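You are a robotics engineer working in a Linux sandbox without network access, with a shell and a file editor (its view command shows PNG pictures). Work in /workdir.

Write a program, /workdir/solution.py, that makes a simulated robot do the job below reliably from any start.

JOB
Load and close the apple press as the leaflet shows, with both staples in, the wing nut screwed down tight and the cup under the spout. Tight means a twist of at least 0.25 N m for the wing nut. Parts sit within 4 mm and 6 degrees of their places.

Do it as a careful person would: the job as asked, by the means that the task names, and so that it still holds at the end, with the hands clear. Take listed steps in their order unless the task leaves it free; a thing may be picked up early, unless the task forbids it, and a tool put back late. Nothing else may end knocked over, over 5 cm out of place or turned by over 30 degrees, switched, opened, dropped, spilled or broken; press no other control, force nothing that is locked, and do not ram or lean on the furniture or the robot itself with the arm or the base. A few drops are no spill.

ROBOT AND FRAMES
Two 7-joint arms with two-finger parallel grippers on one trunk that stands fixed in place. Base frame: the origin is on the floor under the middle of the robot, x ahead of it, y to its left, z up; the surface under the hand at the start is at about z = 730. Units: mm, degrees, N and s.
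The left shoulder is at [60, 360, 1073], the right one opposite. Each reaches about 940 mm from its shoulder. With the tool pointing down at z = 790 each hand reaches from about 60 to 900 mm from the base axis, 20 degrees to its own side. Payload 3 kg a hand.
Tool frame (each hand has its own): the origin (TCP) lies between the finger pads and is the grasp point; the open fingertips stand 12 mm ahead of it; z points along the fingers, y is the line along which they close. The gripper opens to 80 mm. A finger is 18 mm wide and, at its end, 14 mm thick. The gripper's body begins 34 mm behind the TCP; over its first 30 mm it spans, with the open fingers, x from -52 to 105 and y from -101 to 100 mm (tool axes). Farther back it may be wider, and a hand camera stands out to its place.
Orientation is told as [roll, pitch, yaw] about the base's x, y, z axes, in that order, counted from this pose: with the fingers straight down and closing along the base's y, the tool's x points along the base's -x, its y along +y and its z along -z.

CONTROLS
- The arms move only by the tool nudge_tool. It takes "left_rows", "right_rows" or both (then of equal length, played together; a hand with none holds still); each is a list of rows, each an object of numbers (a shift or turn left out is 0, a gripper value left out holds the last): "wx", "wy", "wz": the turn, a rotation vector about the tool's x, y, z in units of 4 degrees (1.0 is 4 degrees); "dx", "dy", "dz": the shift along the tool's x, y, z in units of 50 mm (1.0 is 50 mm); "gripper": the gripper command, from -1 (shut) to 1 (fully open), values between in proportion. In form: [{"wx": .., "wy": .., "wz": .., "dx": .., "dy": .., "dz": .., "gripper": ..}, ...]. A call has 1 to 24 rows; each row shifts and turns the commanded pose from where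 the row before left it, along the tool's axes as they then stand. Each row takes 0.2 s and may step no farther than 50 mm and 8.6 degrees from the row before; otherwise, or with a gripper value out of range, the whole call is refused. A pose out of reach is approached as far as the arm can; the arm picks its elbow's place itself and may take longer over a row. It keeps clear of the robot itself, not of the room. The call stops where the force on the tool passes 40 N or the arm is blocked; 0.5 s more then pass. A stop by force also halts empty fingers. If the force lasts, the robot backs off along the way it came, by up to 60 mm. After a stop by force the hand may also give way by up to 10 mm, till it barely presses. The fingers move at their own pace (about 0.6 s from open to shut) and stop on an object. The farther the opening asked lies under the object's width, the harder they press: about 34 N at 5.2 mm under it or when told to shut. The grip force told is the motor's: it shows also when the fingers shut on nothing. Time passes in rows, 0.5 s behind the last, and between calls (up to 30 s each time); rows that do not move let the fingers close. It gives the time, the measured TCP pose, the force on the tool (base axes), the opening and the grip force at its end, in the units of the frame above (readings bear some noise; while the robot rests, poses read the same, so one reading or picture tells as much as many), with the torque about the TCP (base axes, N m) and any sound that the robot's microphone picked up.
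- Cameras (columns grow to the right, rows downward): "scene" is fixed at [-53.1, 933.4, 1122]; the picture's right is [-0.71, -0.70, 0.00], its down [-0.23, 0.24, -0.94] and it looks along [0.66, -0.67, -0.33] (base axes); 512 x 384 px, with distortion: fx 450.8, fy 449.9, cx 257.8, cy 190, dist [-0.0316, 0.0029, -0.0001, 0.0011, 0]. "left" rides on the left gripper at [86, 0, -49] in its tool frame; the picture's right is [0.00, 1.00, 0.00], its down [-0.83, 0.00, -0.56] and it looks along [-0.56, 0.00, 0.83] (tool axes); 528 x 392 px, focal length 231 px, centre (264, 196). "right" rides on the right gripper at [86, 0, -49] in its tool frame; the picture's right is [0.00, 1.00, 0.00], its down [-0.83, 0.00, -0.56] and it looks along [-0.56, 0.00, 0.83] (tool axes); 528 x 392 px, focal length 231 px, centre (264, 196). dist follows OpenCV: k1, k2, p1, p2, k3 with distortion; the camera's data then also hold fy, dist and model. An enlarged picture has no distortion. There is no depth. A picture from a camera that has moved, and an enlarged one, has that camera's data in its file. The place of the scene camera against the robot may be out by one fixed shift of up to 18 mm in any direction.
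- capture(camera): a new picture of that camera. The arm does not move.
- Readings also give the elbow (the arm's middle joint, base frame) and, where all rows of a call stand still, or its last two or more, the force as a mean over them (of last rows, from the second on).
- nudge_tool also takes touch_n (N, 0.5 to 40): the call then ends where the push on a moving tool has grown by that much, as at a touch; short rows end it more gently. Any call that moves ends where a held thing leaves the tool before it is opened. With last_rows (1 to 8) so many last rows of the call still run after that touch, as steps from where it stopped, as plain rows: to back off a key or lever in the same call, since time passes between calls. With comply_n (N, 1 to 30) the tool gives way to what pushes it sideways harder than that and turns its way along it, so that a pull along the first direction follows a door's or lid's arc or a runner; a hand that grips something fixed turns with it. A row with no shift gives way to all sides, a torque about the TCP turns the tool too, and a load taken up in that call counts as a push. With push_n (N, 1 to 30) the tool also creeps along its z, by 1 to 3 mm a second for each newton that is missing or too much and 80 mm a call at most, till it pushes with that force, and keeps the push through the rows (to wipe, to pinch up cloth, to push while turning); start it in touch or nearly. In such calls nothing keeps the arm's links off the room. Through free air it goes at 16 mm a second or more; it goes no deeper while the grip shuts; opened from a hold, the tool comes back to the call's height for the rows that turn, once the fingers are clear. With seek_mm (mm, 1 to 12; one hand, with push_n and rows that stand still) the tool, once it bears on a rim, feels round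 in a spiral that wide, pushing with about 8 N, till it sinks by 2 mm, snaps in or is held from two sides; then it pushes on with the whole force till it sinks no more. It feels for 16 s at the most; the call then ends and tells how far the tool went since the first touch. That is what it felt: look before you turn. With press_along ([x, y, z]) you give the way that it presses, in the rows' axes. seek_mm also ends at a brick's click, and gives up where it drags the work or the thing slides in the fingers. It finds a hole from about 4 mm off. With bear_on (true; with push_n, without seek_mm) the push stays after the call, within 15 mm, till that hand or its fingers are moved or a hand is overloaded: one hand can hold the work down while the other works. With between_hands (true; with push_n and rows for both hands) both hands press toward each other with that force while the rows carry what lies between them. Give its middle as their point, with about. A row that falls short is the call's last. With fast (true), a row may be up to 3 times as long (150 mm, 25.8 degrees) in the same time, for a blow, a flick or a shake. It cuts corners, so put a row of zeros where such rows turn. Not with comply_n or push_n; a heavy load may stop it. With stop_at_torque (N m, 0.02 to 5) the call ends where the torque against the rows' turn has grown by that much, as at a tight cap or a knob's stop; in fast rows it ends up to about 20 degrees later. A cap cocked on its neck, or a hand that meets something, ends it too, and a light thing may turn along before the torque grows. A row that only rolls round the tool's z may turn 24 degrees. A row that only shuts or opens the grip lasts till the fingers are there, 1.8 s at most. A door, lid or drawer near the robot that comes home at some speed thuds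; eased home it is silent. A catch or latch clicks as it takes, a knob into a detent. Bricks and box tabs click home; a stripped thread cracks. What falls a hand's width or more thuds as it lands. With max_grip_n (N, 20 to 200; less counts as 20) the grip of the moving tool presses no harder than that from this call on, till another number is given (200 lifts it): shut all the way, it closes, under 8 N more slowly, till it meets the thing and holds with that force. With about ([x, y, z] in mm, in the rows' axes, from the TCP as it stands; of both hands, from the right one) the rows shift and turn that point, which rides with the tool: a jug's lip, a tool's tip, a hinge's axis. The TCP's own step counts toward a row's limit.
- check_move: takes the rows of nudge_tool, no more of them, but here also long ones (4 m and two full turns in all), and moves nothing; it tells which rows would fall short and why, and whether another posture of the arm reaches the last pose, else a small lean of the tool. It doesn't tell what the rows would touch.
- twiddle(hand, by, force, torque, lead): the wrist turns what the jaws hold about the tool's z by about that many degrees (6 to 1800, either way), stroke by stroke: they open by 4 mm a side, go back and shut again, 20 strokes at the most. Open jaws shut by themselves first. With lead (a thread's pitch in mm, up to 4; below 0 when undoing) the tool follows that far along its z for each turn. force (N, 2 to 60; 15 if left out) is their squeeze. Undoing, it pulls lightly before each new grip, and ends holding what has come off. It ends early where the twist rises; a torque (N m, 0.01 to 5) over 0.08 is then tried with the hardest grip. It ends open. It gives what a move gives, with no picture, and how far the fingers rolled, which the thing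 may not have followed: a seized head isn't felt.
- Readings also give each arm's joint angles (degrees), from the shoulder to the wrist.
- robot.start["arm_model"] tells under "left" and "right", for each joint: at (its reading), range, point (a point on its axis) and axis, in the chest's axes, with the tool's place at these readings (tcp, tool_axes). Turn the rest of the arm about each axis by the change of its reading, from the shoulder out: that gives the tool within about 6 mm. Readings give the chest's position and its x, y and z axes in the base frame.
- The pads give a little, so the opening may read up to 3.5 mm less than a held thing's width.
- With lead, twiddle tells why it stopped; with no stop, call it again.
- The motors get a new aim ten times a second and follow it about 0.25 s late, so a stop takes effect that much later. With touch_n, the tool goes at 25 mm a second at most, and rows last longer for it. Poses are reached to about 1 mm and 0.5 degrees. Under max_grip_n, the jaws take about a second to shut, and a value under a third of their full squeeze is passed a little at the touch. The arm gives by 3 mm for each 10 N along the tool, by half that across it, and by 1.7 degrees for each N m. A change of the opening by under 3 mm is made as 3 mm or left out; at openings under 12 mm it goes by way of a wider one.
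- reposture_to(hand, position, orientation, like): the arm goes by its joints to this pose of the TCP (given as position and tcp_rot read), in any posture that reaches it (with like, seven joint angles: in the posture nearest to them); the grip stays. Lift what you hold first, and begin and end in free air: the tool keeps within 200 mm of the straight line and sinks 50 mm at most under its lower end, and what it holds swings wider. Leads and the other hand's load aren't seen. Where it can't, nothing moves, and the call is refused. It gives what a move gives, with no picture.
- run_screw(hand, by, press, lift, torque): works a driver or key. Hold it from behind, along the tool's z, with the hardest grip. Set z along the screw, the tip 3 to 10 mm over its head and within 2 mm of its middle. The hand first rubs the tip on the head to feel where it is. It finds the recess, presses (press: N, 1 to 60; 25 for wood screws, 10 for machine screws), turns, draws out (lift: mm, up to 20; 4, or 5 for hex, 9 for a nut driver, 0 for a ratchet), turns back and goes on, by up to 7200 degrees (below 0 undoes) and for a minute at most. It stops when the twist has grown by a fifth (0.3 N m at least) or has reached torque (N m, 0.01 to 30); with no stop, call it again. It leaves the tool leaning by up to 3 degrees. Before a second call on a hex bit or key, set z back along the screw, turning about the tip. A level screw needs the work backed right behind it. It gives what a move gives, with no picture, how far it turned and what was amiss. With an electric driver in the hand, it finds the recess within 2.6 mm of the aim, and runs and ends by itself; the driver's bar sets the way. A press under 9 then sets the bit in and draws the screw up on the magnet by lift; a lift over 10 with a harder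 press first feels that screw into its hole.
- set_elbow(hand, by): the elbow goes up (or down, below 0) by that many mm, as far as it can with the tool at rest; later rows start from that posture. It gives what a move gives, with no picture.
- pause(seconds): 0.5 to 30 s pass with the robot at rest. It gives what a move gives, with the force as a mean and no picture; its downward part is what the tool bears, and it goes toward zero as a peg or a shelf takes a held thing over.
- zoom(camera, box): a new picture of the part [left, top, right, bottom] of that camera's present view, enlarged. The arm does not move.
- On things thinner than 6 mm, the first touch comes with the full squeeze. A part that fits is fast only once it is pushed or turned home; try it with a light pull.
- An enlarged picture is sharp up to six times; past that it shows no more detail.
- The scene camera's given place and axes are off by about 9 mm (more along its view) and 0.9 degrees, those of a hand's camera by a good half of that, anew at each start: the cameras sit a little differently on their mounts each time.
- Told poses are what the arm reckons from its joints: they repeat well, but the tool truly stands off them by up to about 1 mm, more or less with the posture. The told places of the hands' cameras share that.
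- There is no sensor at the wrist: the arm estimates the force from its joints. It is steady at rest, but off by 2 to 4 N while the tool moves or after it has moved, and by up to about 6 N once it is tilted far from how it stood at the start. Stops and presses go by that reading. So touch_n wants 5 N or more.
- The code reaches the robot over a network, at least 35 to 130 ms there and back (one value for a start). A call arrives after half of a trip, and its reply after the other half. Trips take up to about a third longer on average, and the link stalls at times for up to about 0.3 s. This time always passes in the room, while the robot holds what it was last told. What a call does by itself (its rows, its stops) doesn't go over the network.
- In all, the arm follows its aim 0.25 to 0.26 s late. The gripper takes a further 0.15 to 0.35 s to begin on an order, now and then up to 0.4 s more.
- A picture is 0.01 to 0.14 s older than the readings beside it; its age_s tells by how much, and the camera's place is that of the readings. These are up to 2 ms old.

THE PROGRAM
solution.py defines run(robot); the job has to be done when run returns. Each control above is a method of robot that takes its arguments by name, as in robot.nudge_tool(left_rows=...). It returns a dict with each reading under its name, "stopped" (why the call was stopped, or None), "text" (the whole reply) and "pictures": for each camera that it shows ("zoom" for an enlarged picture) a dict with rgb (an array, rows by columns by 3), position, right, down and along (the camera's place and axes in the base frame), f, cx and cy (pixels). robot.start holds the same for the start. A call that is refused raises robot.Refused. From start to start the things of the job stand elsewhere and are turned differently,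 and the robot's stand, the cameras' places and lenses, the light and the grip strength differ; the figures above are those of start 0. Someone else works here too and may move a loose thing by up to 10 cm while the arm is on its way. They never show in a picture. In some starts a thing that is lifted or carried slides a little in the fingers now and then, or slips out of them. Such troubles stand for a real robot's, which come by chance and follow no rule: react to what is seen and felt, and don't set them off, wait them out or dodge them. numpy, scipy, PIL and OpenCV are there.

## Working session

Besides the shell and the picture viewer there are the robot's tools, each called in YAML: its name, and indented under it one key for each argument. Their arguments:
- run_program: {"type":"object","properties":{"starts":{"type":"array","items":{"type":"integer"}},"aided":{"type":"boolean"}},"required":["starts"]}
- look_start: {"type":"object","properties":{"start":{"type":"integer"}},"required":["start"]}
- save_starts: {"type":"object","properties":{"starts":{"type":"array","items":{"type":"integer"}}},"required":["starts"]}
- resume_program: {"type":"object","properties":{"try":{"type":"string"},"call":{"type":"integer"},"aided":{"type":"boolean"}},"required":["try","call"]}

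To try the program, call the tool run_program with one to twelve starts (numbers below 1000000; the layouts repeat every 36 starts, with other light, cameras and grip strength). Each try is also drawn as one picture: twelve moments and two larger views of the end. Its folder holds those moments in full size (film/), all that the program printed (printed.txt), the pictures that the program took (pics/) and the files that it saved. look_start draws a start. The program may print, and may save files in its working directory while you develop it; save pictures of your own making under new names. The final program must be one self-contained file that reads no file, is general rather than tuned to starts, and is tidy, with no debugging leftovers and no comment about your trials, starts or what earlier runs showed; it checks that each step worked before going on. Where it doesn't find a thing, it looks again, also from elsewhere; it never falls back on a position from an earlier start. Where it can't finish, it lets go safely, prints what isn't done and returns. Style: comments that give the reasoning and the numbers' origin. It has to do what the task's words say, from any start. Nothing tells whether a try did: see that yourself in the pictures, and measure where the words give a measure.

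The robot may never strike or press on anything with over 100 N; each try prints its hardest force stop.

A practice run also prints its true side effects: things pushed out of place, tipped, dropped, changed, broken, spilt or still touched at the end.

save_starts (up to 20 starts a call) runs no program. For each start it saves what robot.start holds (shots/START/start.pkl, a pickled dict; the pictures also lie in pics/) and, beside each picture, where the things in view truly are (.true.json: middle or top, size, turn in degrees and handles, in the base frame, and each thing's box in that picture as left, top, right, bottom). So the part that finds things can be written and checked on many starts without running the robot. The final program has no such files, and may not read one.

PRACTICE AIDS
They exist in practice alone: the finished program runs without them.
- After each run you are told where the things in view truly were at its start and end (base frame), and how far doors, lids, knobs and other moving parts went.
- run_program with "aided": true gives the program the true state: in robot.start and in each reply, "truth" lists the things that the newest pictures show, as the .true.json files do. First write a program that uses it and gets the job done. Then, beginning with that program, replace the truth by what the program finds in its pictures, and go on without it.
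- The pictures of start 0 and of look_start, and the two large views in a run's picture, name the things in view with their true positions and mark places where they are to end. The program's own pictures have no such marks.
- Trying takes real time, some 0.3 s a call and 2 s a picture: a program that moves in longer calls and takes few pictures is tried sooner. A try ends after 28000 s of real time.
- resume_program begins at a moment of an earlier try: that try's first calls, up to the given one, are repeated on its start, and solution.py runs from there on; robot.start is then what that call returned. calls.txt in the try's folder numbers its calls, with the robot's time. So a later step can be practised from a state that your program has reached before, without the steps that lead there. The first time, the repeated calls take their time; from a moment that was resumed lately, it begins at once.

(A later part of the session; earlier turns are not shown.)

```bash
cd /workdir && cat dev/dev.py dev/cfg.py
```

```text
# ======================================================= DEV ONLY
import pickle, traceback, time
KN={'press stand':(STAND,(40,0)),'basket half':(BASKET,(0,44)),'pomace bag':(BAG,(0,43.5)),'press board':(BOARD,(0,37.7)),'basket staple':(STAPLE,(0,0)),'press block':(BLOCK,(0,0)),'thrust plate':(PLATE,(0,0)),'juice cup':(CUP,(0,0)),'wing nut':(NUT,(0,0))}
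LOG=[]; NOTES=[]; LINES=[]; MARKS=[]
DROPS={}   # kind name -> list of (height, shift, tilt) used on successive takes of upright parts
def f1(v,n=1): return np.round(np.array(v,float),n).tolist()
def say(*a): LINES.append(' '.join(map(str,(len(LOG),)+a)))
_print=print
def print(*a): say('PRINT',*a); _print(len(LOG),*[str(x).replace('Looking again: the ','> ').replace(' out of the fingers','')[:900] for x in a])
class LogLink(Link):
    truth=None
    def call(self,tool,**a):
        r=super().call(tool,**a); d=dict(r)
        if d.get('pictures'):
            d['pictures']={k:{**v,'rgb':cv2.imencode('.jpg',v['rgb'],[1,97,cv2.IMWRITE_JPEG_SAMPLING_FACTOR,cv2.IMWRITE_JPEG_SAMPLING_FACTOR_444])[1]} for k,v in d['pictures'].items()} if tool=='capture' else {}
        LOG.append((tool,a,d))
        if tool=='capture': self.truth=r.get('truth')
        if r.get('stopped') and 'by as much as was asked' not in r['stopped']: say('      stopped:',r['stopped'][:130])
        if tool=='check_move' and 'every row is in reach' not in r['text']: say('      check:',r['text'][:300])
        if tool=='reposture_to': say('      reposture',a['hand'],'LOADED' if JOB[0].hands[a['hand']].thing else '')
        for line in r['text'].split('\n'):
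            if 'sound' in line.lower() or 'heard' in line.lower(): say('      ',line)
        return r
JOB=[None]
def terr(thing):
    tr=JOB[0].hands['left'].link.truth or []
    c=[t for t in tr if t['name'] in KN and KN[t['name']][0] is thing.kind]
    if not c: return ''
    m=apply(thing.pose,(*KN[c[0]['name']][1],thing.kind.shape.middle[2])); t=min(c,key=lambda t:norm(t['centre']-m))
    return f"err {f1(m-t['centre'])} {round(wrap(yaw_of(thing.pose)-t['yaw'],thing.kind.upright.period or 1e-9),1)} tilt {round(tilt_of(thing.pose),1)}/{t['tilt']}"
_locate=locate
def locate(views,things,scene,spreads,pivot=None,starts=None,least=25,margin=0.04):
    thing=things[0]; p=thing.pose; m=thing.middle(); r=_locate(views,things,scene,spreads,pivot,starts,least,margin); tag='held' if spreads is IN_HAND else 'loc'
    if pivot is not None or thing.kind in (RING,JOB[0].kind) or (r is not None and r<0.5):
        say('    ',tag,thing.kind.name,r and round(r,2),support(views,things,scene)[1],'by',f1(thing.middle()-m),round(apart(p,thing.pose)[1],1),terr(thing))
    return r
_look=Hand.look
def look(self):
    v=_look(self); NOTES.append((len(LOG),self.name,self.pose,self.width,self.camera.pose.copy(),self.camera.tint,[(t.kind.name,t.pose.copy(),bool(t.place)) for t in JOB[0].things])); v.note=len(NOTES)-1; return v
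Hand.look=look
_lower=Hand.lower
def lower(self,pose,fall=0.0):
    r=_lower(self,pose,fall); say('     lower',r,f1(self.pose[:3,3]-self.tool_for(pose)[:3,3]),'w',self.width,'F',f1(self.reading('wrist_force')))
    if not r: print('high',self.thing.kind.name)
    return r
Hand.lower=lower
_grasp=Hand.grasp
def grasp(self,thing,grip):
    off=apart(self.pose,thing.pose@grip.tool)[0]; _grasp(self,thing,grip); say('     grasp',self.name,'w',self.width,'of',round(grip.width,1),'off',round(off,1),'F',f1(self.reading('wrist_force')))
Hand.grasp=grasp
_find=Finder.find
def find(self,seats=(),fallen=False):
    t=time.time(); r=_find(self,seats,fallen)
    MARKS.append((len(LOG),[v.note for v in self.views],self.kind.name,[(t.kind.name,t.pose.copy(),bool(t.place)) for t in self.known],JOB[0].table,self.window,list(seats),fallen))
    if fallen or len(r)<self.kind.count: say('   find',self.kind.name,round(time.time()-t),'s',[(round(self.merit(t),2),t.kind.rests.index(t.rest),f1(t.middle(),0),terr(t)) for t in r])
    return r
Finder.find=find
class DevJob(Job):
    kind=None
    def transfer(self,plan):
        g=plan.grip; self.kind=plan.thing.kind; go=plan.goal
        say('==',self.kind.name,'rest',self.kind.rests.index(g.rest),plan.hand,'lean',g.lean,'roll',g.roll,'skew',round(g.skew),'cost',round(plan.cost,1),'place' if go.place else f'MEET z{go.at()[2,3]-TABLE:.0f} lean {go.grip.lean} {"place" if go.onward else "TABLE"}' if isinstance(go,Meeting) else f'DRAG {f1((go.at()-plan.thing.pose)[:2,3],0)}' if isinstance(go,Drag) else 'TABLE',f1(plan.thing.middle(),0),'grip',f1(g.tool[:3,3],0),'t',self.hands['left'].link.readings['time_s'])
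        self.plan=plan
        try: return super().transfer(plan)
        finally: self.kind=None
    def take(self,hand,thing,grip):
        super().take(hand,thing,grip); plan=self.plan
        drops=DROPS.get(plan.thing.kind.name)
        if drops and plan.grip.rest is plan.thing.kind.upright:
            d=drops.pop(0)
            if d:
                rng=np.random.default_rng(int(abs(hand.pose[0,3])*10)); height,share,tilt=d
                way=plan.path[2:-2]; k=int(share*(len(way)-1)); tool=shifted(way[k] if share else hand.pose,z=height)
                if share: hand.move(*way[:k+1],step=30.)
                hand.move(tool)
                for _ in range(30):
                    a=rng.uniform(0,6.28); t=frame(tool[:3,3],rot([tilt*np.cos(a),tilt*np.sin(a),0])@tool[:3,:3])
                    if not tilt or (self.relief(hand).clearance([t,between(tool,t,.5)],np.vstack([HOUSING_POINTS,hand.load()]),6).min()>8 and hand.reaches([t]) and np.isfinite(hand.arm.follow(hand.joints,[[between(tool,t,k/4) for k in range(5)]],self.relief(hand))[1]).all()): hand.move(t); break
                thing=hand.thing; hand.let_go(35); hand.jaws(0); hand.play([{}]*3)
                raise Lost(thing,'was DROPPED')
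    def pin(self,hand,goal,view,aside):
        r=super().pin(hand,goal,view,aside); say('     pin',r,[terr(b) for b in self.all_of(BASKET)])
        if not r: print('pin miss')
        return r
    def misfit(self,thing,place):
        r=super().misfit(thing,place)
        if r<4: say('     misfit',thing.kind.name,round(r,2))
        return r
    def stroke(self,hand):
        r=super().stroke(hand); say('     stroke',r,f1(apply(inv(self.stand.pose),hand.pose[:3,3])),'w',hand.width,'F',f1(hand.reading('wrist_force')),'T',hand.reading('wrist_torque')[2]); return r
    def survey(self):
        say('survey'); super().survey(); say('missing',[k.name for k in self.missing()])
    def look_around(self,trouble):
        say('look around',trouble.thing.kind.name,f1(trouble.thing.middle(),0)); super().look_around(trouble); say('missing',[k.name for k in self.missing()])
def run(robot):
    JOB[0]=job=DevJob(LogLink(robot))
    try: carry_out(job)
    except Exception: print(traceback.format_exc()[-900:])
    finally:
        open('dev.txt','w').write('\n'.join(LINES)+'\n'); pickle.dump((LOG,NOTES,robot.start['arm_model'],MARKS),open('log.pkl','wb'))
DROPS.update({'bag':[(40,0,50)],'basket half':[(50,0,45)],'staple':[(0,0,0),(10,0.3,0)],'board':[(60,0,50)],'block':[(50,0,50)],'thrust plate':[(20,0,0)],'wing nut':[(60,0,50)],'cup':[(50,0,50)]})
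```

```bash
cd /workdir && export OMP_NUM_THREADS=1 OPENBLAS_NUM_THREADS=1 && awk '$1>=463 && $1<=525' runs/027_start101/dev.txt | cut -c1-180; cat tmp/q.py; python tmp/acc.py 027_start101 027_start107 027_start130 027_start135
```

```text
463      loc stand 0.74 1814 by [-0.1, 0.4, 0.0] 0.0 err [0.1, -2.6, -0.3] -0.2 tilt 0.0/0
463      loc board 0.78 534 by [0.3, -0.0, -0.0] 0.2 err [0.0, -2.9, -0.4] -0.4 tilt 0.0/0
463      loc board 0.81 534 by [-0.2, -0.2, -0.5] 0.3 err [-0.1, -3.1, -0.9] -0.5 tilt 0.3/0
463      misfit board 0.23
463 == board rest 0 right lean 45 roll 0.0 skew 0 cost 3.7 place [790.0, -161.0, 744.0] grip [10.0, 41.0, 29.0] t 782.7
465       reposture right 
469      loc board 0.8 192 by [1.1, -1.2, 0.0] 0.4 err [1.1, -2.7, -0.4] -0.6 tilt 0.0/0
469      loc stand 0.73 157 by [0.7, 0.3, 0.0] 0.2 err [0.8, -2.3, -0.3] 0.0 tilt 0.0/0
475      loc board 0.81 215 by [0.2, -0.1, 0.0] 0.0 err [1.4, -2.8, -0.4] -0.5 tilt 0.0/0
476      grasp right w 13.6 of 14.5 off 0.6 F [-1.3, -0.2, 1.3]
478      held board 0.75 193 by [1.4, 0.2, -0.2] 0.6 err [1.1, -3.2, -0.2] -0.7 tilt 0.5/0
483      held board 0.86 191 by [0.3, -0.0, -0.2] 0.5 err [1.3, -2.3, -1.1] 0.3 tilt 0.3/0
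483      loc stand 0.78 461 by [0.7, 0.1, 0.0] 0.1 err [1.5, -2.2, -0.3] -0.1 tilt 0.0/0
485      held board 0.82 180 by [0.0, 0.0, -0.3] 0.1 err [1.6, -2.6, -1.1] 0.5 tilt 0.4/1
485      loc stand 0.74 293 by [0.9, -0.1, 0.0] 0.0 err [2.5, -2.3, -0.3] -0.0 tilt 0.0/0
490      lower False [0.5, -0.6, 9.1] w 13.6 F [-1.2, -2.2, -0.5]
490 PRINT high board
493      held board 0.81 181 by [0.1, -0.1, -0.2] 0.2 err [1.7, -2.6, -1.2] -0.1 tilt 0.2/0
493      loc stand 0.77 289 by [-0.2, 0.1, 0.0] 0.0 err [2.2, -2.2, -0.3] -0.0 tilt 0.0/0
498      lower False [0.3, 0.0, 8.3] w 13.6 F [-1.0, 0.1, 1.5]
498 PRINT high board
501      held board 0.8 181 by [0.2, -0.3, -0.4] 0.7 err [1.4, -3.0, -1.1] 0.6 tilt 0.8/1
501      loc stand 0.75 305 by [0.2, 0.0, 0.0] 0.0 err [2.5, -2.2, -0.3] -0.0 tilt 0.0/0
506      lower False [0.0, 0.4, 8.1] w 13.6 F [-1.8, -1.0, 1.0]
506 PRINT high board
509      held board 0.81 180 by [0.3, -0.1, -0.0] 0.5 err [2.0, -2.9, -1.4] -0.2 tilt 0.5/1
509      loc stand 0.75 286 by [0.1, 0.1, 0.0] 0.0 err [2.6, -2.1, -0.3] -0.0 tilt 0.0/0
512      lower False [0.9, 0.4, 8.7] w 13.6 F [-0.3, -1.5, 0.7]
512 PRINT high board
515      held board 0.81 178 by [-0.2, 0.0, 0.4] 0.3 err [1.6, -3.1, -1.7] -0.2 tilt 0.3/1
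515      loc stand 0.8 290 by [-0.3, -0.2, 0.0] 0.0 err [2.3, -2.3, -0.3] -0.0 tilt 0.0/0
520      lower True [-0.4, 0.8, -0.8] w 13.6 F [0.0, -0.3, -0.7]
525      loc stand 0.71 1112 by [-0.5, -0.2, 0.0] 0.0 err [1.8, -2.5, -0.3] -0.0 tilt 0.0/0
525      loc board 0.82 338 by [-0.6, 2.0, -0.0] 0.0 err [1.4, -3.3, -0.4] -0.0 tilt 0.0/0
525      loc board 0.9 329 by [-0.1, 0.5, -1.3] 0.3 err [1.3, -2.8, -1.7] 0.1 tilt 0.3/0
525      misfit board 0.85
525 == block rest 0 left lean 20 roll 0.0 skew 0 cost 2.2 place [423.0, -5.0, 741.0] grip [0.0, -26.0, 17.0] t 868.0
import sys; sys.path.insert(0,'/workdir/dev')
from logs import *
LOG,NOTES,AM,MARKS=load(sys.argv[1])
last={}
for i,(tool,a,d) in enumerate(LOG):
    if tool=='capture':
        for t in d.get('truth',[]):
            if t['name']==sys.argv[2]:
                key=tuple(t['centre'])+(t['yaw'],)
                if key not in last:
                    print(i+1,d.get('time_s'),a,key); last[key]=1
bag 101/79/-15:-1.0,2.5,1°~1.1 101/249/15:-1.0,2.5,1°~1.8 107/119/-15:-0.7,2.2,0°~1.1 107/182/25:-0.7,2.2,0°~1.5 130/75/25:-2.2,0.2,0°~1.0 130/157/-25:-2.2,0.2,0°~1.0 130/189/15:-2.2,0.2,0°~1.3 135/115/25:0.9,0.1,0°~1.3 135/148/15:0.9,0.1,0°~0.2
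basket half 101/284/45:0.0,-1.0,-1°~1.7 101/322/45:0.0,-1.0,-1°~1.5 107/218/45:1.8,0.7,-1°~1.0 107/254/52:1.8,0.7,-1°~0.8 130/226/45:-0.2,-0.3,0°~0.7 130/336/-20:-0.8,0.7,0°~0.3 135/184/52:-0.1,0.7,-2°~1.0 135/217/45:-0.1,0.7,-2°~0.8
staple 101/360/0:-1.0,1.0,0°~1.2 101/401/20:-1.0,0.0,0°~0.6 107/294/0:-0.0,0.4,0°~0.5 107/338/20:-0.0,0.4,0°~0.9 130/376/0:-0.0,0.4,0°~0.2 130/419/20:-0.0,0.4,0°~1.4 130/514/0:0.0,2.0,0°~0.9 135/255/0:0.1,0.2,0°~0.3 135/293/20:0.7,0.4,0°~1.3
board 101/463/20:-0.0,0.7,-0°~0.6 101/525/45:-3.0,0.3,0°~2.2 107/397/0:0.4,1.4,-1°~0.5 107/464/20:0.4,1.4,-1°~0.2 130/550/0:-0.4,-1.0,0°~1.1 130/583/0:-0.4,-1.0,0°~1.1 130/618/20:0.4,1.4,0°~1.5 135/328/20:0.3,0.4,0°~0.4 135/366/0:-0.5,-0.8,0°~1.1
block 101/557/20:1.0,0.0,0°~0.7 101/593/35:1.0,0.0,0°~0.5 101/636/-20:1.0,0.0,0°~0.5 101/670/20:2.0,0.0,0°~1.7 101/705/-20:2.0,1.0,0°~0.6 107/498/35:1.0,0.4,0°~0.4 107/535/20:1.0,1.4,0°~1.2 107/571/-20:-0.0,-1.0,-1°~0.9 107/603/35:1.0,1.4,0°~0.5 130/657/45:0.0,0.0,0°~0.1 130/694/20:0.0,1.0,-1°~0.6 130/729/20:1.5,-0.3,0°~1.4 130/763/35:1.5,0.7,0°~0.2 135/400/35:-1.1,1.7,0°~1.5 135/439/35:-1.1,1.7,0°~0.6 135/470/-20:-1.1,1.7,0°~0.6 135/512/20:-1.1,1.7,0°~0.5 135/542/-20:-1.1,1.7,0°~1.2
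thrust plate 101/733/0:0.0,0.0,-0°~0.3 107/635/-20:0.0,0.7,0°~0.1 130/797/0:0.0,1.7,0°~0.2 135/569/0:-0.0,0.8,0°~0.2
cup 101/933/-28:0.0,1.0,-0°~1.5 107/827/-28:0.0,0.1,-0°~0.6 130/1019/-21:-1.0,-0.8,0°~0.9 135/768/-28:-0.8,-1.3,0°~0.5
```

```bash
cd /workdir && cat dev/src/20_parts* dev/src/40_hands*
```

```text
# ---------------------------------------------------------------- the parts
# Sizes are measured in enlarged pictures of the parts. Each frame lies on the part's
# foot; for half-round parts in the middle of the full circle, the part towards +y.
# The stand's frame lies on the table under the screw, x towards the spout.

BASE_TOP, SPOUT_FOOT, TRAY_FLOOR, DISC_TOP, SCREW_TOP = 18.0, 70.4, 76.0, 80.0, 248.0
BAG_HEIGHT, BASKET_HEIGHT, LUG_TOP = 74.0, 88.0, 74.0
BOARD_THICKNESS, BLOCK_HEIGHT, PLATE_HEIGHT = 12.0, 22.0, 20.0
STAVE_PITCH, HOLE_X, HOLE_Y, RING_X = 16.15, 95.0, 12.0, 146.0
PRONG, HOLDER_TOP, HOLDER_SEAT = 30.0, 34.0, 31.0


def stand_shape(plain=False):
    return Shape([Solid(box(-109.2, 189.4, -109.4, 109.4, 0, BASE_TOP - 0.6), plain),
                  Solid(lathe([(103, 72), (103, 89.8)], count=48), plain),
                  Solid(box(102, 129, -12, 12, SPOUT_FOOT, 89.8), plain),
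                  Solid(lathe([(7.9, DISC_TOP), (7.9, SCREW_TOP - 2.5), (6, SCREW_TOP - 0.5)], count=20))],
                 [circle(radius, BASE_TOP + 0.4, RING_X) for radius in (28.7, 31.3)] + [circle(98.9, 90, count=48)])


def bag_shape():
    profile = [(67, 17, 0), (71, 15, 6), (71.6, 14.8, 20), (71.4, 15, 66), (68.3, 16.1, 71), (65, 17.2, 73.3),
               (60, 21, BAG_HEIGHT)]
    return Shape([Solid(np.vstack([segment(*ring) for ring in profile]))])


def basket_shape():
    staves = [Solid(apply(upright(0, 0, 0, 90 + k * STAVE_PITCH), box(75.3, 83, -8.6, 8.6, 0, BASKET_HEIGHT - 0.2)))
              for k in range(-5, 6)]
    lugs = [Solid(box(83, 103.8, 4.1, 19.7, 58, LUG_TOP) * [side, 1, 1]) for side in (1, -1)]
    return Shape(staves + lugs, [circle(3.5, LUG_TOP + 0.2, side * HOLE_X, HOLE_Y, 16) for side in (1, -1)])


def staple_shape():
    prongs = [Solid(lathe([(1.1, 0), (2.4, 5), (2.4, PRONG + 1)], y=side * 11.6, count=12)) for side in (1, -1)]
    return Shape(prongs + [Solid(box(-3.5, 3.5, -15.6, 15.6, PRONG + 0.9, PRONG + 6)),
                           Solid(box(-1.9, 1.9, -10.7, 10.7, PRONG + 6, PRONG + 30))])


def holder_shape():
    return Shape([Solid(box(-18, 18, -55, 55, 0, HOLDER_TOP - 0.5)), Solid(box(-28, 28, -60, 60, 0, 2.5))])


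def board_shape():
    plank = np.vstack([segment(73.8, 2.2, z) for z in (0, BOARD_THICKNESS - 0.4)])
    return Shape([Solid(plank), Solid(box(-19.6, 19.6, 34.4, 48.5, BOARD_THICKNESS - 0.4, 27.2))])


def block_shape():
    return Shape([Solid(box(-11.7, 11.7, -49.5, 49.5, 0, BLOCK_HEIGHT - 0.4))])


def plate_shape():
    return Shape([Solid(lathe([(44.1, 0), (44.1, 5.6)])), Solid(lathe([(17, 5.6), (17, PLATE_HEIGHT)]))],
                 [circle(8.8, PLATE_HEIGHT + 0.2)])


def nut_shape():
    wings = [Solid(lathe([(radius, side * a), (radius, side * b)], count=16)[:, [2, 0, 1]] + [0, 0, 18])
             for side in (1, -1) for radius, a, b in ((5.6, 17, 45), (8.4, 45, 58))]
    return Shape([Solid(lathe([(18, 0), (18, 30)]))] + wings, [circle(8, 30.2)])


def cup_shape():
    return Shape([Solid(lathe([(22.9, 0), (27.1, 44.5)]))], [circle(23.9, 44.7)])


def leaflet_shape():
    # An A3 card that leans back on a prop; x runs along its lower edge, y backwards.
    return Shape([Solid(np.vstack([box(-211, 211, -88, -86, 0, 0), box(-211, 211, 58, 60, 258, 258)])),
                  Solid(np.vstack([box(-200, 200, -80, 88, 0, 0), box(-200, 200, 56, 57, 248, 248)]), plain=True)])


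# ---------------------------------------------------------------- the gripper and its grips

DOWN = np.diag([-1.0, 1.0, -1.0])  # the tool's axes at roll = pitch = yaw = 0
CAMERA = frame((86, 0, -49), Rotation.from_matrix([[0, -0.827, -0.562], [1, 0, 0], [0, -0.562, 0.827]]).as_matrix())
SIGHT = rot([0, -24, 0])[:, 2]  # the middle of what the camera sees past the fingers

# Tool frame; from the task's figures and from pictures taken by the other hand.
# A finger's y counts from its pad.
FINGER = Shape([Solid(box(-8.6, 8.6, 0, 9.5, -6, 9.6)), Solid(box(-8.6, 8.6, 9.6, 14.5, -6, 9.6)),
                Solid(np.vstack([box(-8.6, 8.6, 8.4, 15.9, -6, -6), box(-11, 11, 17.5, 25, -23.4, -23.4)])),
                Solid(box(-11, 11, 12.5, 25, -40, -23.4), plain=True)])
HOUSING = Shape([Solid(np.vstack([box(-19, 19, -102, 101, -35, -35), box(-25, 25, -104, 101, -112, -112)])),
                 Solid(box(-52, -28, -17, 17, -77, -40)),
                 Solid(box(74, 108, -14, 14, -70, -33)),
                 Solid(np.vstack([box(74, 80, -5, 5, -68, -56), box(22, 28, -5, 5, -108, -96)])),
                 Solid(lathe([(46, -105), (46, -260)], count=12)),
                 Solid(box(-40, 40, -90, -40, -152, -108))])
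FINGER_POINTS = np.vstack([FINGER.surface(4), Solid(box(-9, 9, 0, 14, 9, 12)).surface(4)])  # it touches 12 mm ahead
HOUSING_POINTS = HOUSING.surface(9)


def finger_points(opening):
    one = FINGER_POINTS + [0, opening / 2, 0]
    return np.vstack([one, one * [1, -1, 1]])


def in_hand(points, opening, swell):
    """Which points, in the tool's frame, lie in the gripper, grown by swell."""
    folded = np.c_[points[:, 0], np.abs(points[:, 1]) - opening / 2, points[:, 2]]
    return HOUSING.holds(points, swell) | FINGER.holds(folded, swell)


def tool_axes(heading, lean, roll=0.0):
    """The hand leans towards the heading, the camera on its upper side; below 0 away from it."""
    return rot([0, 0, heading]) @ rot([roll, 0, 0]) @ rot([0, lean, 0]) @ DOWN


class Grip:
    """A way to hold a part: the tool's frame in the part's. Low cost means a surer hold.

    A grip that is rolled or skewed against the part's faces, which may themselves slant, gets to more
    places. The part may then turn between the pads, so such a grip is not exact: it only serves to move it aside.
    """

    def __init__(self, x, y, tip, heading, lean, width, cost=0.0, roll=0.0, skew=0.0, exact=True, slant=0.0):
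        # tip is the height of the fingers' lowest corner: 12 mm ahead of the TCP, 9 mm aside.
        depth = 12 * np.cos(np.radians(lean)) + 9 * abs(np.sin(np.radians(lean)))
        self.tool = frame((x, y, tip + depth), tool_axes(heading + skew, lean, slant + roll))
        self.width, self.lean, self.roll, self.skew, self.rest = width, lean, roll, skew, None
        self.span = width / np.cos(np.radians(skew)) + 18 * np.tan(np.radians([abs(skew), abs(roll)])).sum()
        self.exact = exact and not roll and not skew
        self.cost = cost + abs(lean) / 60 + abs(roll) / 8 + abs(skew) / 18

    def swung(self, pose):
        """Where a skewed grip may turn the part to while the jaws shut."""
        middle = apply(pose, self.tool[:3, 3])
        return frame(middle, rot([0, 0, self.skew])) @ frame(-middle) @ pose


def bag_grips():
    # Across the bag. At the press the inner finger has to pass the screw, hence off the middle.
    for x, heading, lean in itertools.product((0, 26, -26), (0, 180), (0, 15, -15, 25, -25, 35, 45)):
        back = np.sqrt(72 ** 2 - max(abs(x) - 9, 0) ** 2)
        yield Grip(x, (15 + back) / 2, 46 + max(lean - 30, 0) / 4, heading, lean, back - 15, abs(x) / 40)
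    # At the edge of the reach also nearer to an end, where the two faces are askew anyway.
    for x, heading, lean in itertools.product((0, 26, -26, 44, -44), (0, 180), (0, -30, 30, 45)):
        back, wedge = np.sqrt(72 ** 2 - x ** 2), np.degrees(np.arcsin(x / 72)) / 2
        for roll, skew in itertools.product((0, 12, -12, 22, -22), (0, 15, -15, 30, -30)):
            yield Grip(x, (15 + back) / 2, 54, heading, lean, back - 14, abs(x) / 25, roll, skew - wedge, exact=False)


def basket_grips():
    # On the top of one stave; the middle ones carry the half in balance. At the press
    # only 10 mm of it stand above the bag, so the shallow grip is for taking it from there.
    for k, flip, lean in itertools.product(range(-4, 5), (0, 180), (0, -25, 25, 45, 52)):
        x, y, _ = apply(upright(0, 0, 0, k * STAVE_PITCH), [0, 79.2, 0])
        for depth, cost in ((15, 0), (8.5, 2)):
            yield Grip(x, y, BASKET_HEIGHT - depth, k * STAVE_PITCH + flip, lean, 9, cost + 0.15 * k * k)


def staple_grips():
    # By the tab's narrow sides the gripper's long body passes beside the screw.
    # The more the hand leans, the less of the prongs its camera sees.
    for (x, tip), heading, lean in itertools.product(((2, 11), (-2, 11), (0, 16)), (0, 180), (0, -15, -30, 20, 40)):
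        yield Grip(x, 0, PRONG + tip, heading, lean, 22, max(lean, 0) / 40 + (tip - 11) / 20)
    for heading, lean in itertools.product((90, -90), (0, -25, 25, 45)):
        yield Grip(0, 0, PRONG + 11, heading, lean, 5, 1.0)
    # At the edge of the reach, to lay it down nearer by.
    for heading, lean in itertools.product(range(0, 360, 90), (-42, 58)):
        yield Grip(0, 0, PRONG + 13, heading, lean, 5 if heading % 180 else 22, 1.0, exact=False)


def board_grips():
    # By the handle, lengthwise or across.
    for flip, lean in itertools.product((0, 180), (0, -20, 20, -35, 35, 45)):
        yield Grip(0, 41.4, BOARD_THICKNESS + 2, 90 + flip, lean, 39.5)
        for x in (0, 10, -10):
            yield Grip(x, 41.4, BOARD_THICKNESS + 2, flip, lean, 14.5, 0.2 + abs(x) / 40)


def block_grips():
    for y, heading, lean in itertools.product((0, 14, -14, 26, -26), (90, -90), (0, -20, 20, -35, 35, 45)):
        yield Grip(0, y, 3, heading, lean, 24, abs(y) / 40)
    # Next to the press or the leaflet, the gripper's long body has to turn or tilt away.
    for y, heading, lean, side in itertools.product((0, 32, -32), (90, -90), (0, -35, 35), (1, -1)):
        for roll, skew in ((0, 30), (0, 45), (15, 0), (15, 30), (-15, 30)):
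            yield Grip(0, y, 13 if roll else 3, heading, lean, 24, abs(y) / 40, side * roll, side * skew)


def plate_grips():
    for heading, lean in itertools.product(range(0, 360, 30), (0, -20, 20, 35)):
        yield Grip(0, 0, 7.5, heading, lean, 34)


def nut_grips():
    # By the hub; the wings pass out between the fingers up to 40 degrees askew.
    for flip, askew, tip in itertools.product((0, 180), (0, 20, -20, 40, -40), (9, 18)):
        for lean, roll in ((0, 0), (-25, 0), (25, 0), (0, 15), (0, -15)):
            yield Grip(0, 0, tip, flip + askew, lean, 36, abs(askew) / 50 + (tip - 9) / 20, roll, exact=not lean)


def cup_grips():
    # A high grip, a little off the middle, keeps the hand clearer of the spout.
    for heading in range(0, 360, 15):
        for lean in (0, -15, -28, -40, 20, 40, 58):
            yield Grip(0, 0, 19, heading, lean, 52.5)
        for lean in (0, -10, -21):
            yield Grip(*rot([0, 0, heading])[:2, 0] * -5, 33, heading, lean, 53.5, 0.6)


def pinches(spots, tip, heading, width, slant=0.0, cost=0.0):
    """Grips on a part that has tipped over, at spots which leave room for the other hand."""
    return [Grip(x, y, tip, heading + flip, lean, width, cost, roll, skew, slant=slant * np.cos(np.radians(flip)))
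            for (x, y), flip, lean in itertools.product(spots, (0, 180), (0, -20, 20, 40))
            for roll, skew in ((0, 0), (0, 25), (0, -25), (0, 45), (0, -45), (18, 0), (-18, 0))]


class Rest:
    """A way for a part to lie on something level; turn takes it there from upright.

    period is the turn about the vertical after which it looks the same, 0 if it is round, and
    levels are the heights at which its section is telling. The grips are given as it lies.
    """

    def __init__(self, shape, turn, period, levels, grips=()):
        axes = rot(turn)
        self.frame = frame((0, 0, -(shape.corners @ axes[2]).min()), axes)
        self.centred = shifted(self.frame, *-(axes @ shape.middle)[:2])
        self.period, self.yaws, self.levels = period, range(0, period or 10, 10), levels
        self.choices = list(itertools.product(HANDS, grips := list(grips)))
        for grip in grips:
            grip.tool, grip.rest = inv(self.frame) @ grip.tool, self

    def at(self, x, y, z, yaw):
        """The part's frame when it lies like this, its middle over a point."""
        return upright(x, y, z, yaw) @ self.centred

    def tilt(self, pose):
        return tilt_of(pose @ inv(self.frame))


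class Kind:
    """A sort of part. tint is its colour against the table's (see tints_of); its first rest is upright."""

    def __init__(self, name, shape, count, tint, upright_rest, *other_rests):
        self.name, self.shape, self.count, self.tint = name, shape, count, tint
        self.upright = Rest(shape, (0, 0, 0), *upright_rest)
        self.rests = [self.upright] + [Rest(shape, *rest) for rest in other_rests]
        self.points = shape.surface(9)
        self.core = np.vstack([0.6 * solid.surface(9) + 0.4 * solid.middle for solid in shape.solids])


FINGERTIP = Kind("finger", FINGER, 2, None, (360, ()))
GRIPPER = Kind("gripper", HOUSING, 2, None, (360, ()))
STAND = Kind("stand", stand_shape(), 1, (1.1, 0.18), (360, (17, 86)))
RING = Kind("ring", stand_shape(plain=True), 1, None, (360, ()))  # the stand, seen by the mark for the cup
LEAFLET = Kind("leaflet", leaflet_shape(), 1, None, (360, (2,)))
LEAFLET.upright.yaws = range(-120, -55, 5)  # it faces its reader
HOLDER = Kind("staple holder", holder_shape(), 1, (0.23, 0.38), (180, (33,)))
BAG = Kind("bag", bag_shape(), 2, (0.12, 0.26), (360, (25, 62), bag_grips()),
           ((90, 0, 0), 360, (20,), pinches([(30, -37), (-30, -37)], 18, 0, BAG_HEIGHT)),
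           ((-90, 0, 0), 360, (54,), pinches([(30, 37), (-30, 37)], 27, 0, BAG_HEIGHT)))
BASKET = Kind("basket half", basket_shape(), 2, (0.25, 0.25), (360, (40, 86), basket_grips()),
              ((-90, 0, 0), 360, (6, 72), pinches([(79, 25)], 64, 90, 10, 9) + pinches([(-79, 25)], 64, 90, 10, -9)),
              ((90, 0, 0), 360, (10, 74)),
              ((0, 180, 0), 360, (40, 86), [grip for grip in basket_grips() if grip.cost < 1.1 and abs(grip.lean) < 50]))
STAPLE = Kind("staple", staple_shape(), 2, (0.25, 0.6), (180, (PRONG + 3,), staple_grips()),
              ((0, 90, 0), 360, (5,), pinches([(PRONG - 1, 0)], 1, 0, 31) + pinches([(14, 0)], 1, 0, 28, cost=1)
               + pinches([(PRONG + 20, 0)], 1, 0, 22, cost=1)))
BOARD = Kind("board", board_shape(), 2, (0.15, 0.29), (360, (11,), board_grips()),
             ((154, 0, 0), 360, (22,), pinches([(0, -37)], 13, 0, 72, -13)))
BLOCK = Kind("block", block_shape(), 4, (0.25, 0.15), (180, (21,), block_grips()),
             ((0, 90, 0), 180, (23,), pinches([(11, 34), (11, -34)], 4, 90, BLOCK_HEIGHT)))
PLATE = Kind("thrust plate", plate_shape(), 1, (-0.55, 0.13), (0, (5,), plate_grips()), ((180, 0, 0), 0, (19,)))
NUT = Kind("wing nut", nut_shape(), 1, (0.9, 0.08), (180, (18,), nut_grips()),
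           ((90, 0, 0), 360, (18,), pinches([(33, -18), (-33, -18)], 7, 0, 11) + pinches([(50, -18), (-50, -18)], 7, 0, 17)
            + pinches([(0, -15)], 7, 0, 30) + pinches([(0, -1)], 7, 90, 36, cost=1)),
           ((180, 0, 0), 180, (12,), pinches([(33, 0), (-33, 0)], 2, 0, 11) + pinches([(0, 0)], 9, 0, 36)))
CUP = Kind("cup", cup_shape(), 1, (-0.02, -0.07), (0, (43,), cup_grips()),
           ((0, 84.6, 0), 360, (25,), pinches([(13, 0)], 14, 0, 49)),
           ((0, 180, 0), 0, (43,), [grip for heading in (0, 60, 120) for grip in pinches([(0, 0)], 27, heading, 48)]))


class Thing:
    """A part and where it is believed to be; place is set once it sits on the press."""

    def __init__(self, kind, pose):
        self.kind, self.pose, self.place, self.detours = kind, pose, None, 0

    def middle(self):
        return apply(self.pose, self.kind.shape.middle)

    @property
    def rest(self):
        return min(self.kind.rests, key=lambda rest: rest.tilt(self.pose))

    def slack(self, shift):
        """The spread (see Body) if it may be off by about this much. What lies level is kept level."""
        turn, askew = min(shift, 60 * shift / self.kind.shape.radius), self.rest.tilt(self.pose) > 0.01
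        return shift, shift, askew, askew, askew, turn if self.rest.period or askew else 0

    def reach(self, eye, rays):
        """How far each ray from the eye gets before it comes within 1 mm of the thing."""
        reach = np.full(len(rays), np.inf)
        near = norm(np.cross(rays, self.middle() - eye), axis=1) < self.kind.shape.radius + 1
        if near.any():
            reach[near] = self.kind.shape.reach(apply(inv(self.pose), eye), rays[near] @ self.pose[:3, :3], 1.0)
        return reach


def fingers_at(tool, opening):
    return [Thing(FINGERTIP, tool @ upright(0, 0, 0, yaw) @ frame((0, opening / 2, 0))) for yaw in (0, 180)]


class Place:
    """Where a part goes, in the stand's frame.

    It comes in level from the offset entry, at the height rise above the place, and
    then sinks. It may stop short by fall: where the fingers find no room, or the thread begins.
    """

    def __init__(self, kind, pose, entry=(0, 0), rise=20.0, fall=0.0, period=None):
        self.kind, self.pose, self.entry, self.rise, self.fall = kind, pose, entry, rise, fall
        self.period = kind.upright.period if period is None else period

    def poses(self):
        return [self.pose @ upright(0, 0, 0, yaw) for yaw in range(0, 360, self.period or 30)]


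def leaflet_steps():
    """The leaflet's steps 2 to 10; x and y are scaled off its view from above."""
    boards = DISC_TOP + BAG_HEIGHT
    lower = boards + BOARD_THICKNESS
    upper = lower + BLOCK_HEIGHT
    plate = upper + BLOCK_HEIGHT
    nut = plate + PLATE_HEIGHT
    sides = (1, -1)
    return [[Place(BAG, upright(0, 0, DISC_TOP, 90 - 90 * s), (0, 45 * s), 25) for s in sides],
            [Place(BASKET, upright(0, 0, TRAY_FLOOR, 90 - 90 * s), (0, 60 * s), 30, fall=8) for s in sides],
            [Place(STAPLE, upright(HOLE_X * s, 0, TRAY_FLOOR + LUG_TOP - PRONG, 0), (15 * s, 0), PRONG + 8)
             for s in sides],
            [Place(BOARD, upright(0, 0, boards, 90 - 90 * s), (0, 40 * s), 42) for s in sides],
            [Place(BLOCK, upright(40 * s, 0, lower, 0), (20 * s, 0), 28) for s in sides],
            [Place(BLOCK, upright(0, 30 * s, upper, 90), (0, 25 * s), 15) for s in sides],
            [Place(PLATE, upright(0, 0, plate, 0), rise=SCREW_TOP - plate + 8)],
            [Place(NUT, upright(0, 0, nut, 0), rise=SCREW_TOP - nut + 8, fall=SCREW_TOP - nut - 6, period=0)],
            [Place(CUP, upright(RING_X, 0, BASE_TOP, 0), (16, 0), 4)]]



# ---------------------------------------------------------------- moving the hands

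class Link:
    """The robot, with the latest of each reading."""

    def __init__(self, robot):
        self.robot, self.readings = robot, dict(robot.start)

    def call(self, tool, **arguments):
        try:
            reply = getattr(self.robot, tool)(**arguments)
        except self.robot.Refused as refusal:
            raise Trouble(f"{tool} was refused: {refusal}") from None
        self.readings.update(reply)
        return reply


def rows_along(start, way, step, turn):
    """Rows from start through the frames of the way, at most step mm and turn degrees each."""
    rows = []
    for goal in way:
        distance, angle = apart(start, goal)
        count = int(np.ceil(max(distance / step, angle / turn, 1e-6)))
        poses = [between(start, goal, k / count) for k in range(count + 1)]
        for before, after in zip(poses, poses[1:]):
            change = inv(before) @ after
            values = map(float, [*change[:3, 3] / 50, *rotvec(change[:3, :3]) / 4])
            rows.append(dict(zip(("dx", "dy", "dz", "wx", "wy", "wz"), values)))
        start = goal
    return rows


class Hand:
    TOUCH = 7.0  # clear of the 2 to 4 N by which the force of a moving arm is off

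    def __init__(self, link, name):
        self.link, self.name = link, name
        self.arm, self.camera = Arm(link.readings, name), Camera()
        self.thing, self.grip, self.held = None, None, None  # what it holds, how, and that thing's frame in the tool's

    def reading(self, key):
        return np.array(self.link.readings[f"{self.name}_{key}"], float)

    @property
    def pose(self):
        axes = Rotation.from_euler("xyz", self.reading("tcp_rot"), degrees=True).as_matrix() @ DOWN
        return frame(self.reading("position"), axes)

    @property
    def joints(self):
        return self.reading("joint angles")

    @property
    def width(self):
        return float(self.reading("grip_width"))

    def load(self):
        return load_of(self.thing.kind, self.held, self.width) if self.thing else finger_points(80)

    def tool_for(self, pose):
        """The tool's frame that puts the held thing at this pose."""
        return pose @ inv(self.held)

    def look(self):
        picture = self.link.call("capture", camera=self.name)["pictures"][self.name]
        self.check_hold()
        return View(picture, self.camera, self.pose, self.width)

    def play(self, rows, **options):
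        """Plays any number of rows and tells why they stopped, if they did."""
        for first in range(0, len(rows), 24):
            stopped = self.link.call("nudge_tool", **{f"{self.name}_rows": rows[first:first + 24]}, **options)["stopped"]
            self.check_hold("left the tool" in (stopped or ""))
            if stopped:
                return stopped
        return None

    def check_hold(self, slipped=False):
        if self.thing:
            self.thing.pose = self.pose @ self.held
            if slipped or self.width < 2:
                thing, self.thing = self.thing, None
                raise Lost(thing, "slipped out of the fingers")

    def move(self, *way, step=40.0, turn=8.0, **options):
        stopped = self.play(rows_along(self.pose, way, step, turn), **options)
        distance, angle = apart(self.pose, way[-1])
        if stopped or distance > 8 or angle > 3:
            raise Trouble(f"the {self.name} hand ended {distance:.0f} mm short ({stopped or 'out of reach'})")

    def feel(self, goal, step=5.0, touch=TOUCH):
        """Moves gently towards the goal and tells whether something was touched on the way."""
        return bool(self.play(rows_along(self.pose, [goal], step, 2.0), touch_n=touch))

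    def settle(self, goal):
        """The joints stick by up to 1 mm; a few more steps take that out."""
        for _ in range(3):
            distance, angle = apart(self.pose, goal)
            if distance < 0.45 and angle < 0.35:
                return
            self.move(goal, step=10.0, turn=3.0)

    def reaches(self, way):
        reply = self.link.call("check_move", **{f"{self.name}_rows": rows_along(self.pose, way, 1000.0, 90.0)})
        return "every row is in reach" in reply["text"]

    def reposture(self, goal, joints):
        angles = Rotation.from_matrix(goal[:3, :3] @ DOWN).as_euler("xyz", degrees=True)
        self.link.call("reposture_to", hand=self.name, position=goal[:3, 3].tolist(),
                       orientation=angles.tolist(), like=joints.tolist())
        self.check_hold()

    def jaws(self, opening):
        self.play([{"gripper": float(np.clip(opening / 40 - 1, -1, 1))}])

    def roll(self, angle, step, **options):
        count = int(np.ceil(abs(angle) / step))
        return self.play([{"wz": float(angle / count / 4)}] * count, **options)

    def come_to(self, thing, grip):
        """Feels the last of the way to a grip. Beside a flat part the fingertips may just touch the table."""
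        tool = thing.pose @ grip.tool
        if not self.feel(tool):
            self.settle(tool)
        elif apart(self.pose, tool)[0] > 2.5:
            raise Trouble(f"the {self.name} hand touched something on its way to the {thing.kind.name}", thing)

    def grasp(self, thing, grip):
        self.jaws(0)
        slack = 4 if grip.exact else 9
        if not grip.width - slack < self.width < grip.span + slack:
            raise Trouble(f"the jaws shut to {self.width:.0f} mm on the {thing.kind.name}, not to {grip.width:.0f}", thing)
        self.thing, self.grip, self.held = thing, grip, inv(self.pose) @ thing.pose

    def draw(self, goal):
        """Slides what lies under the shut fingers along; the pads have more friction than the table."""
        rows = [{}] * 5 + rows_along(self.pose, [at_height(goal, self.pose[2, 3])], 5.0, 2.0)
        self.play(rows, push_n=8, press_along=(-self.pose[2, :3]).tolist())
        self.move(shifted(self.pose, z=HOVER), step=15.0)

    def lower(self, pose, fall=0.0):
        """Lowers the held part by feel to about this pose and tells whether it got down there."""
        tool = self.tool_for(pose)
        if not (self.pose[2, 3] > tool[2, 3] + fall + 7 and self.feel(shifted(tool, z=fall + 6), step=4.0)):
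            self.feel(shifted(tool, z=-10), step=1.2)
        return self.pose[2, 3] - tool[2, 3] < fall + 2.8

    def let_go(self, by):
        self.thing = None
        self.jaws(self.width + by)
```

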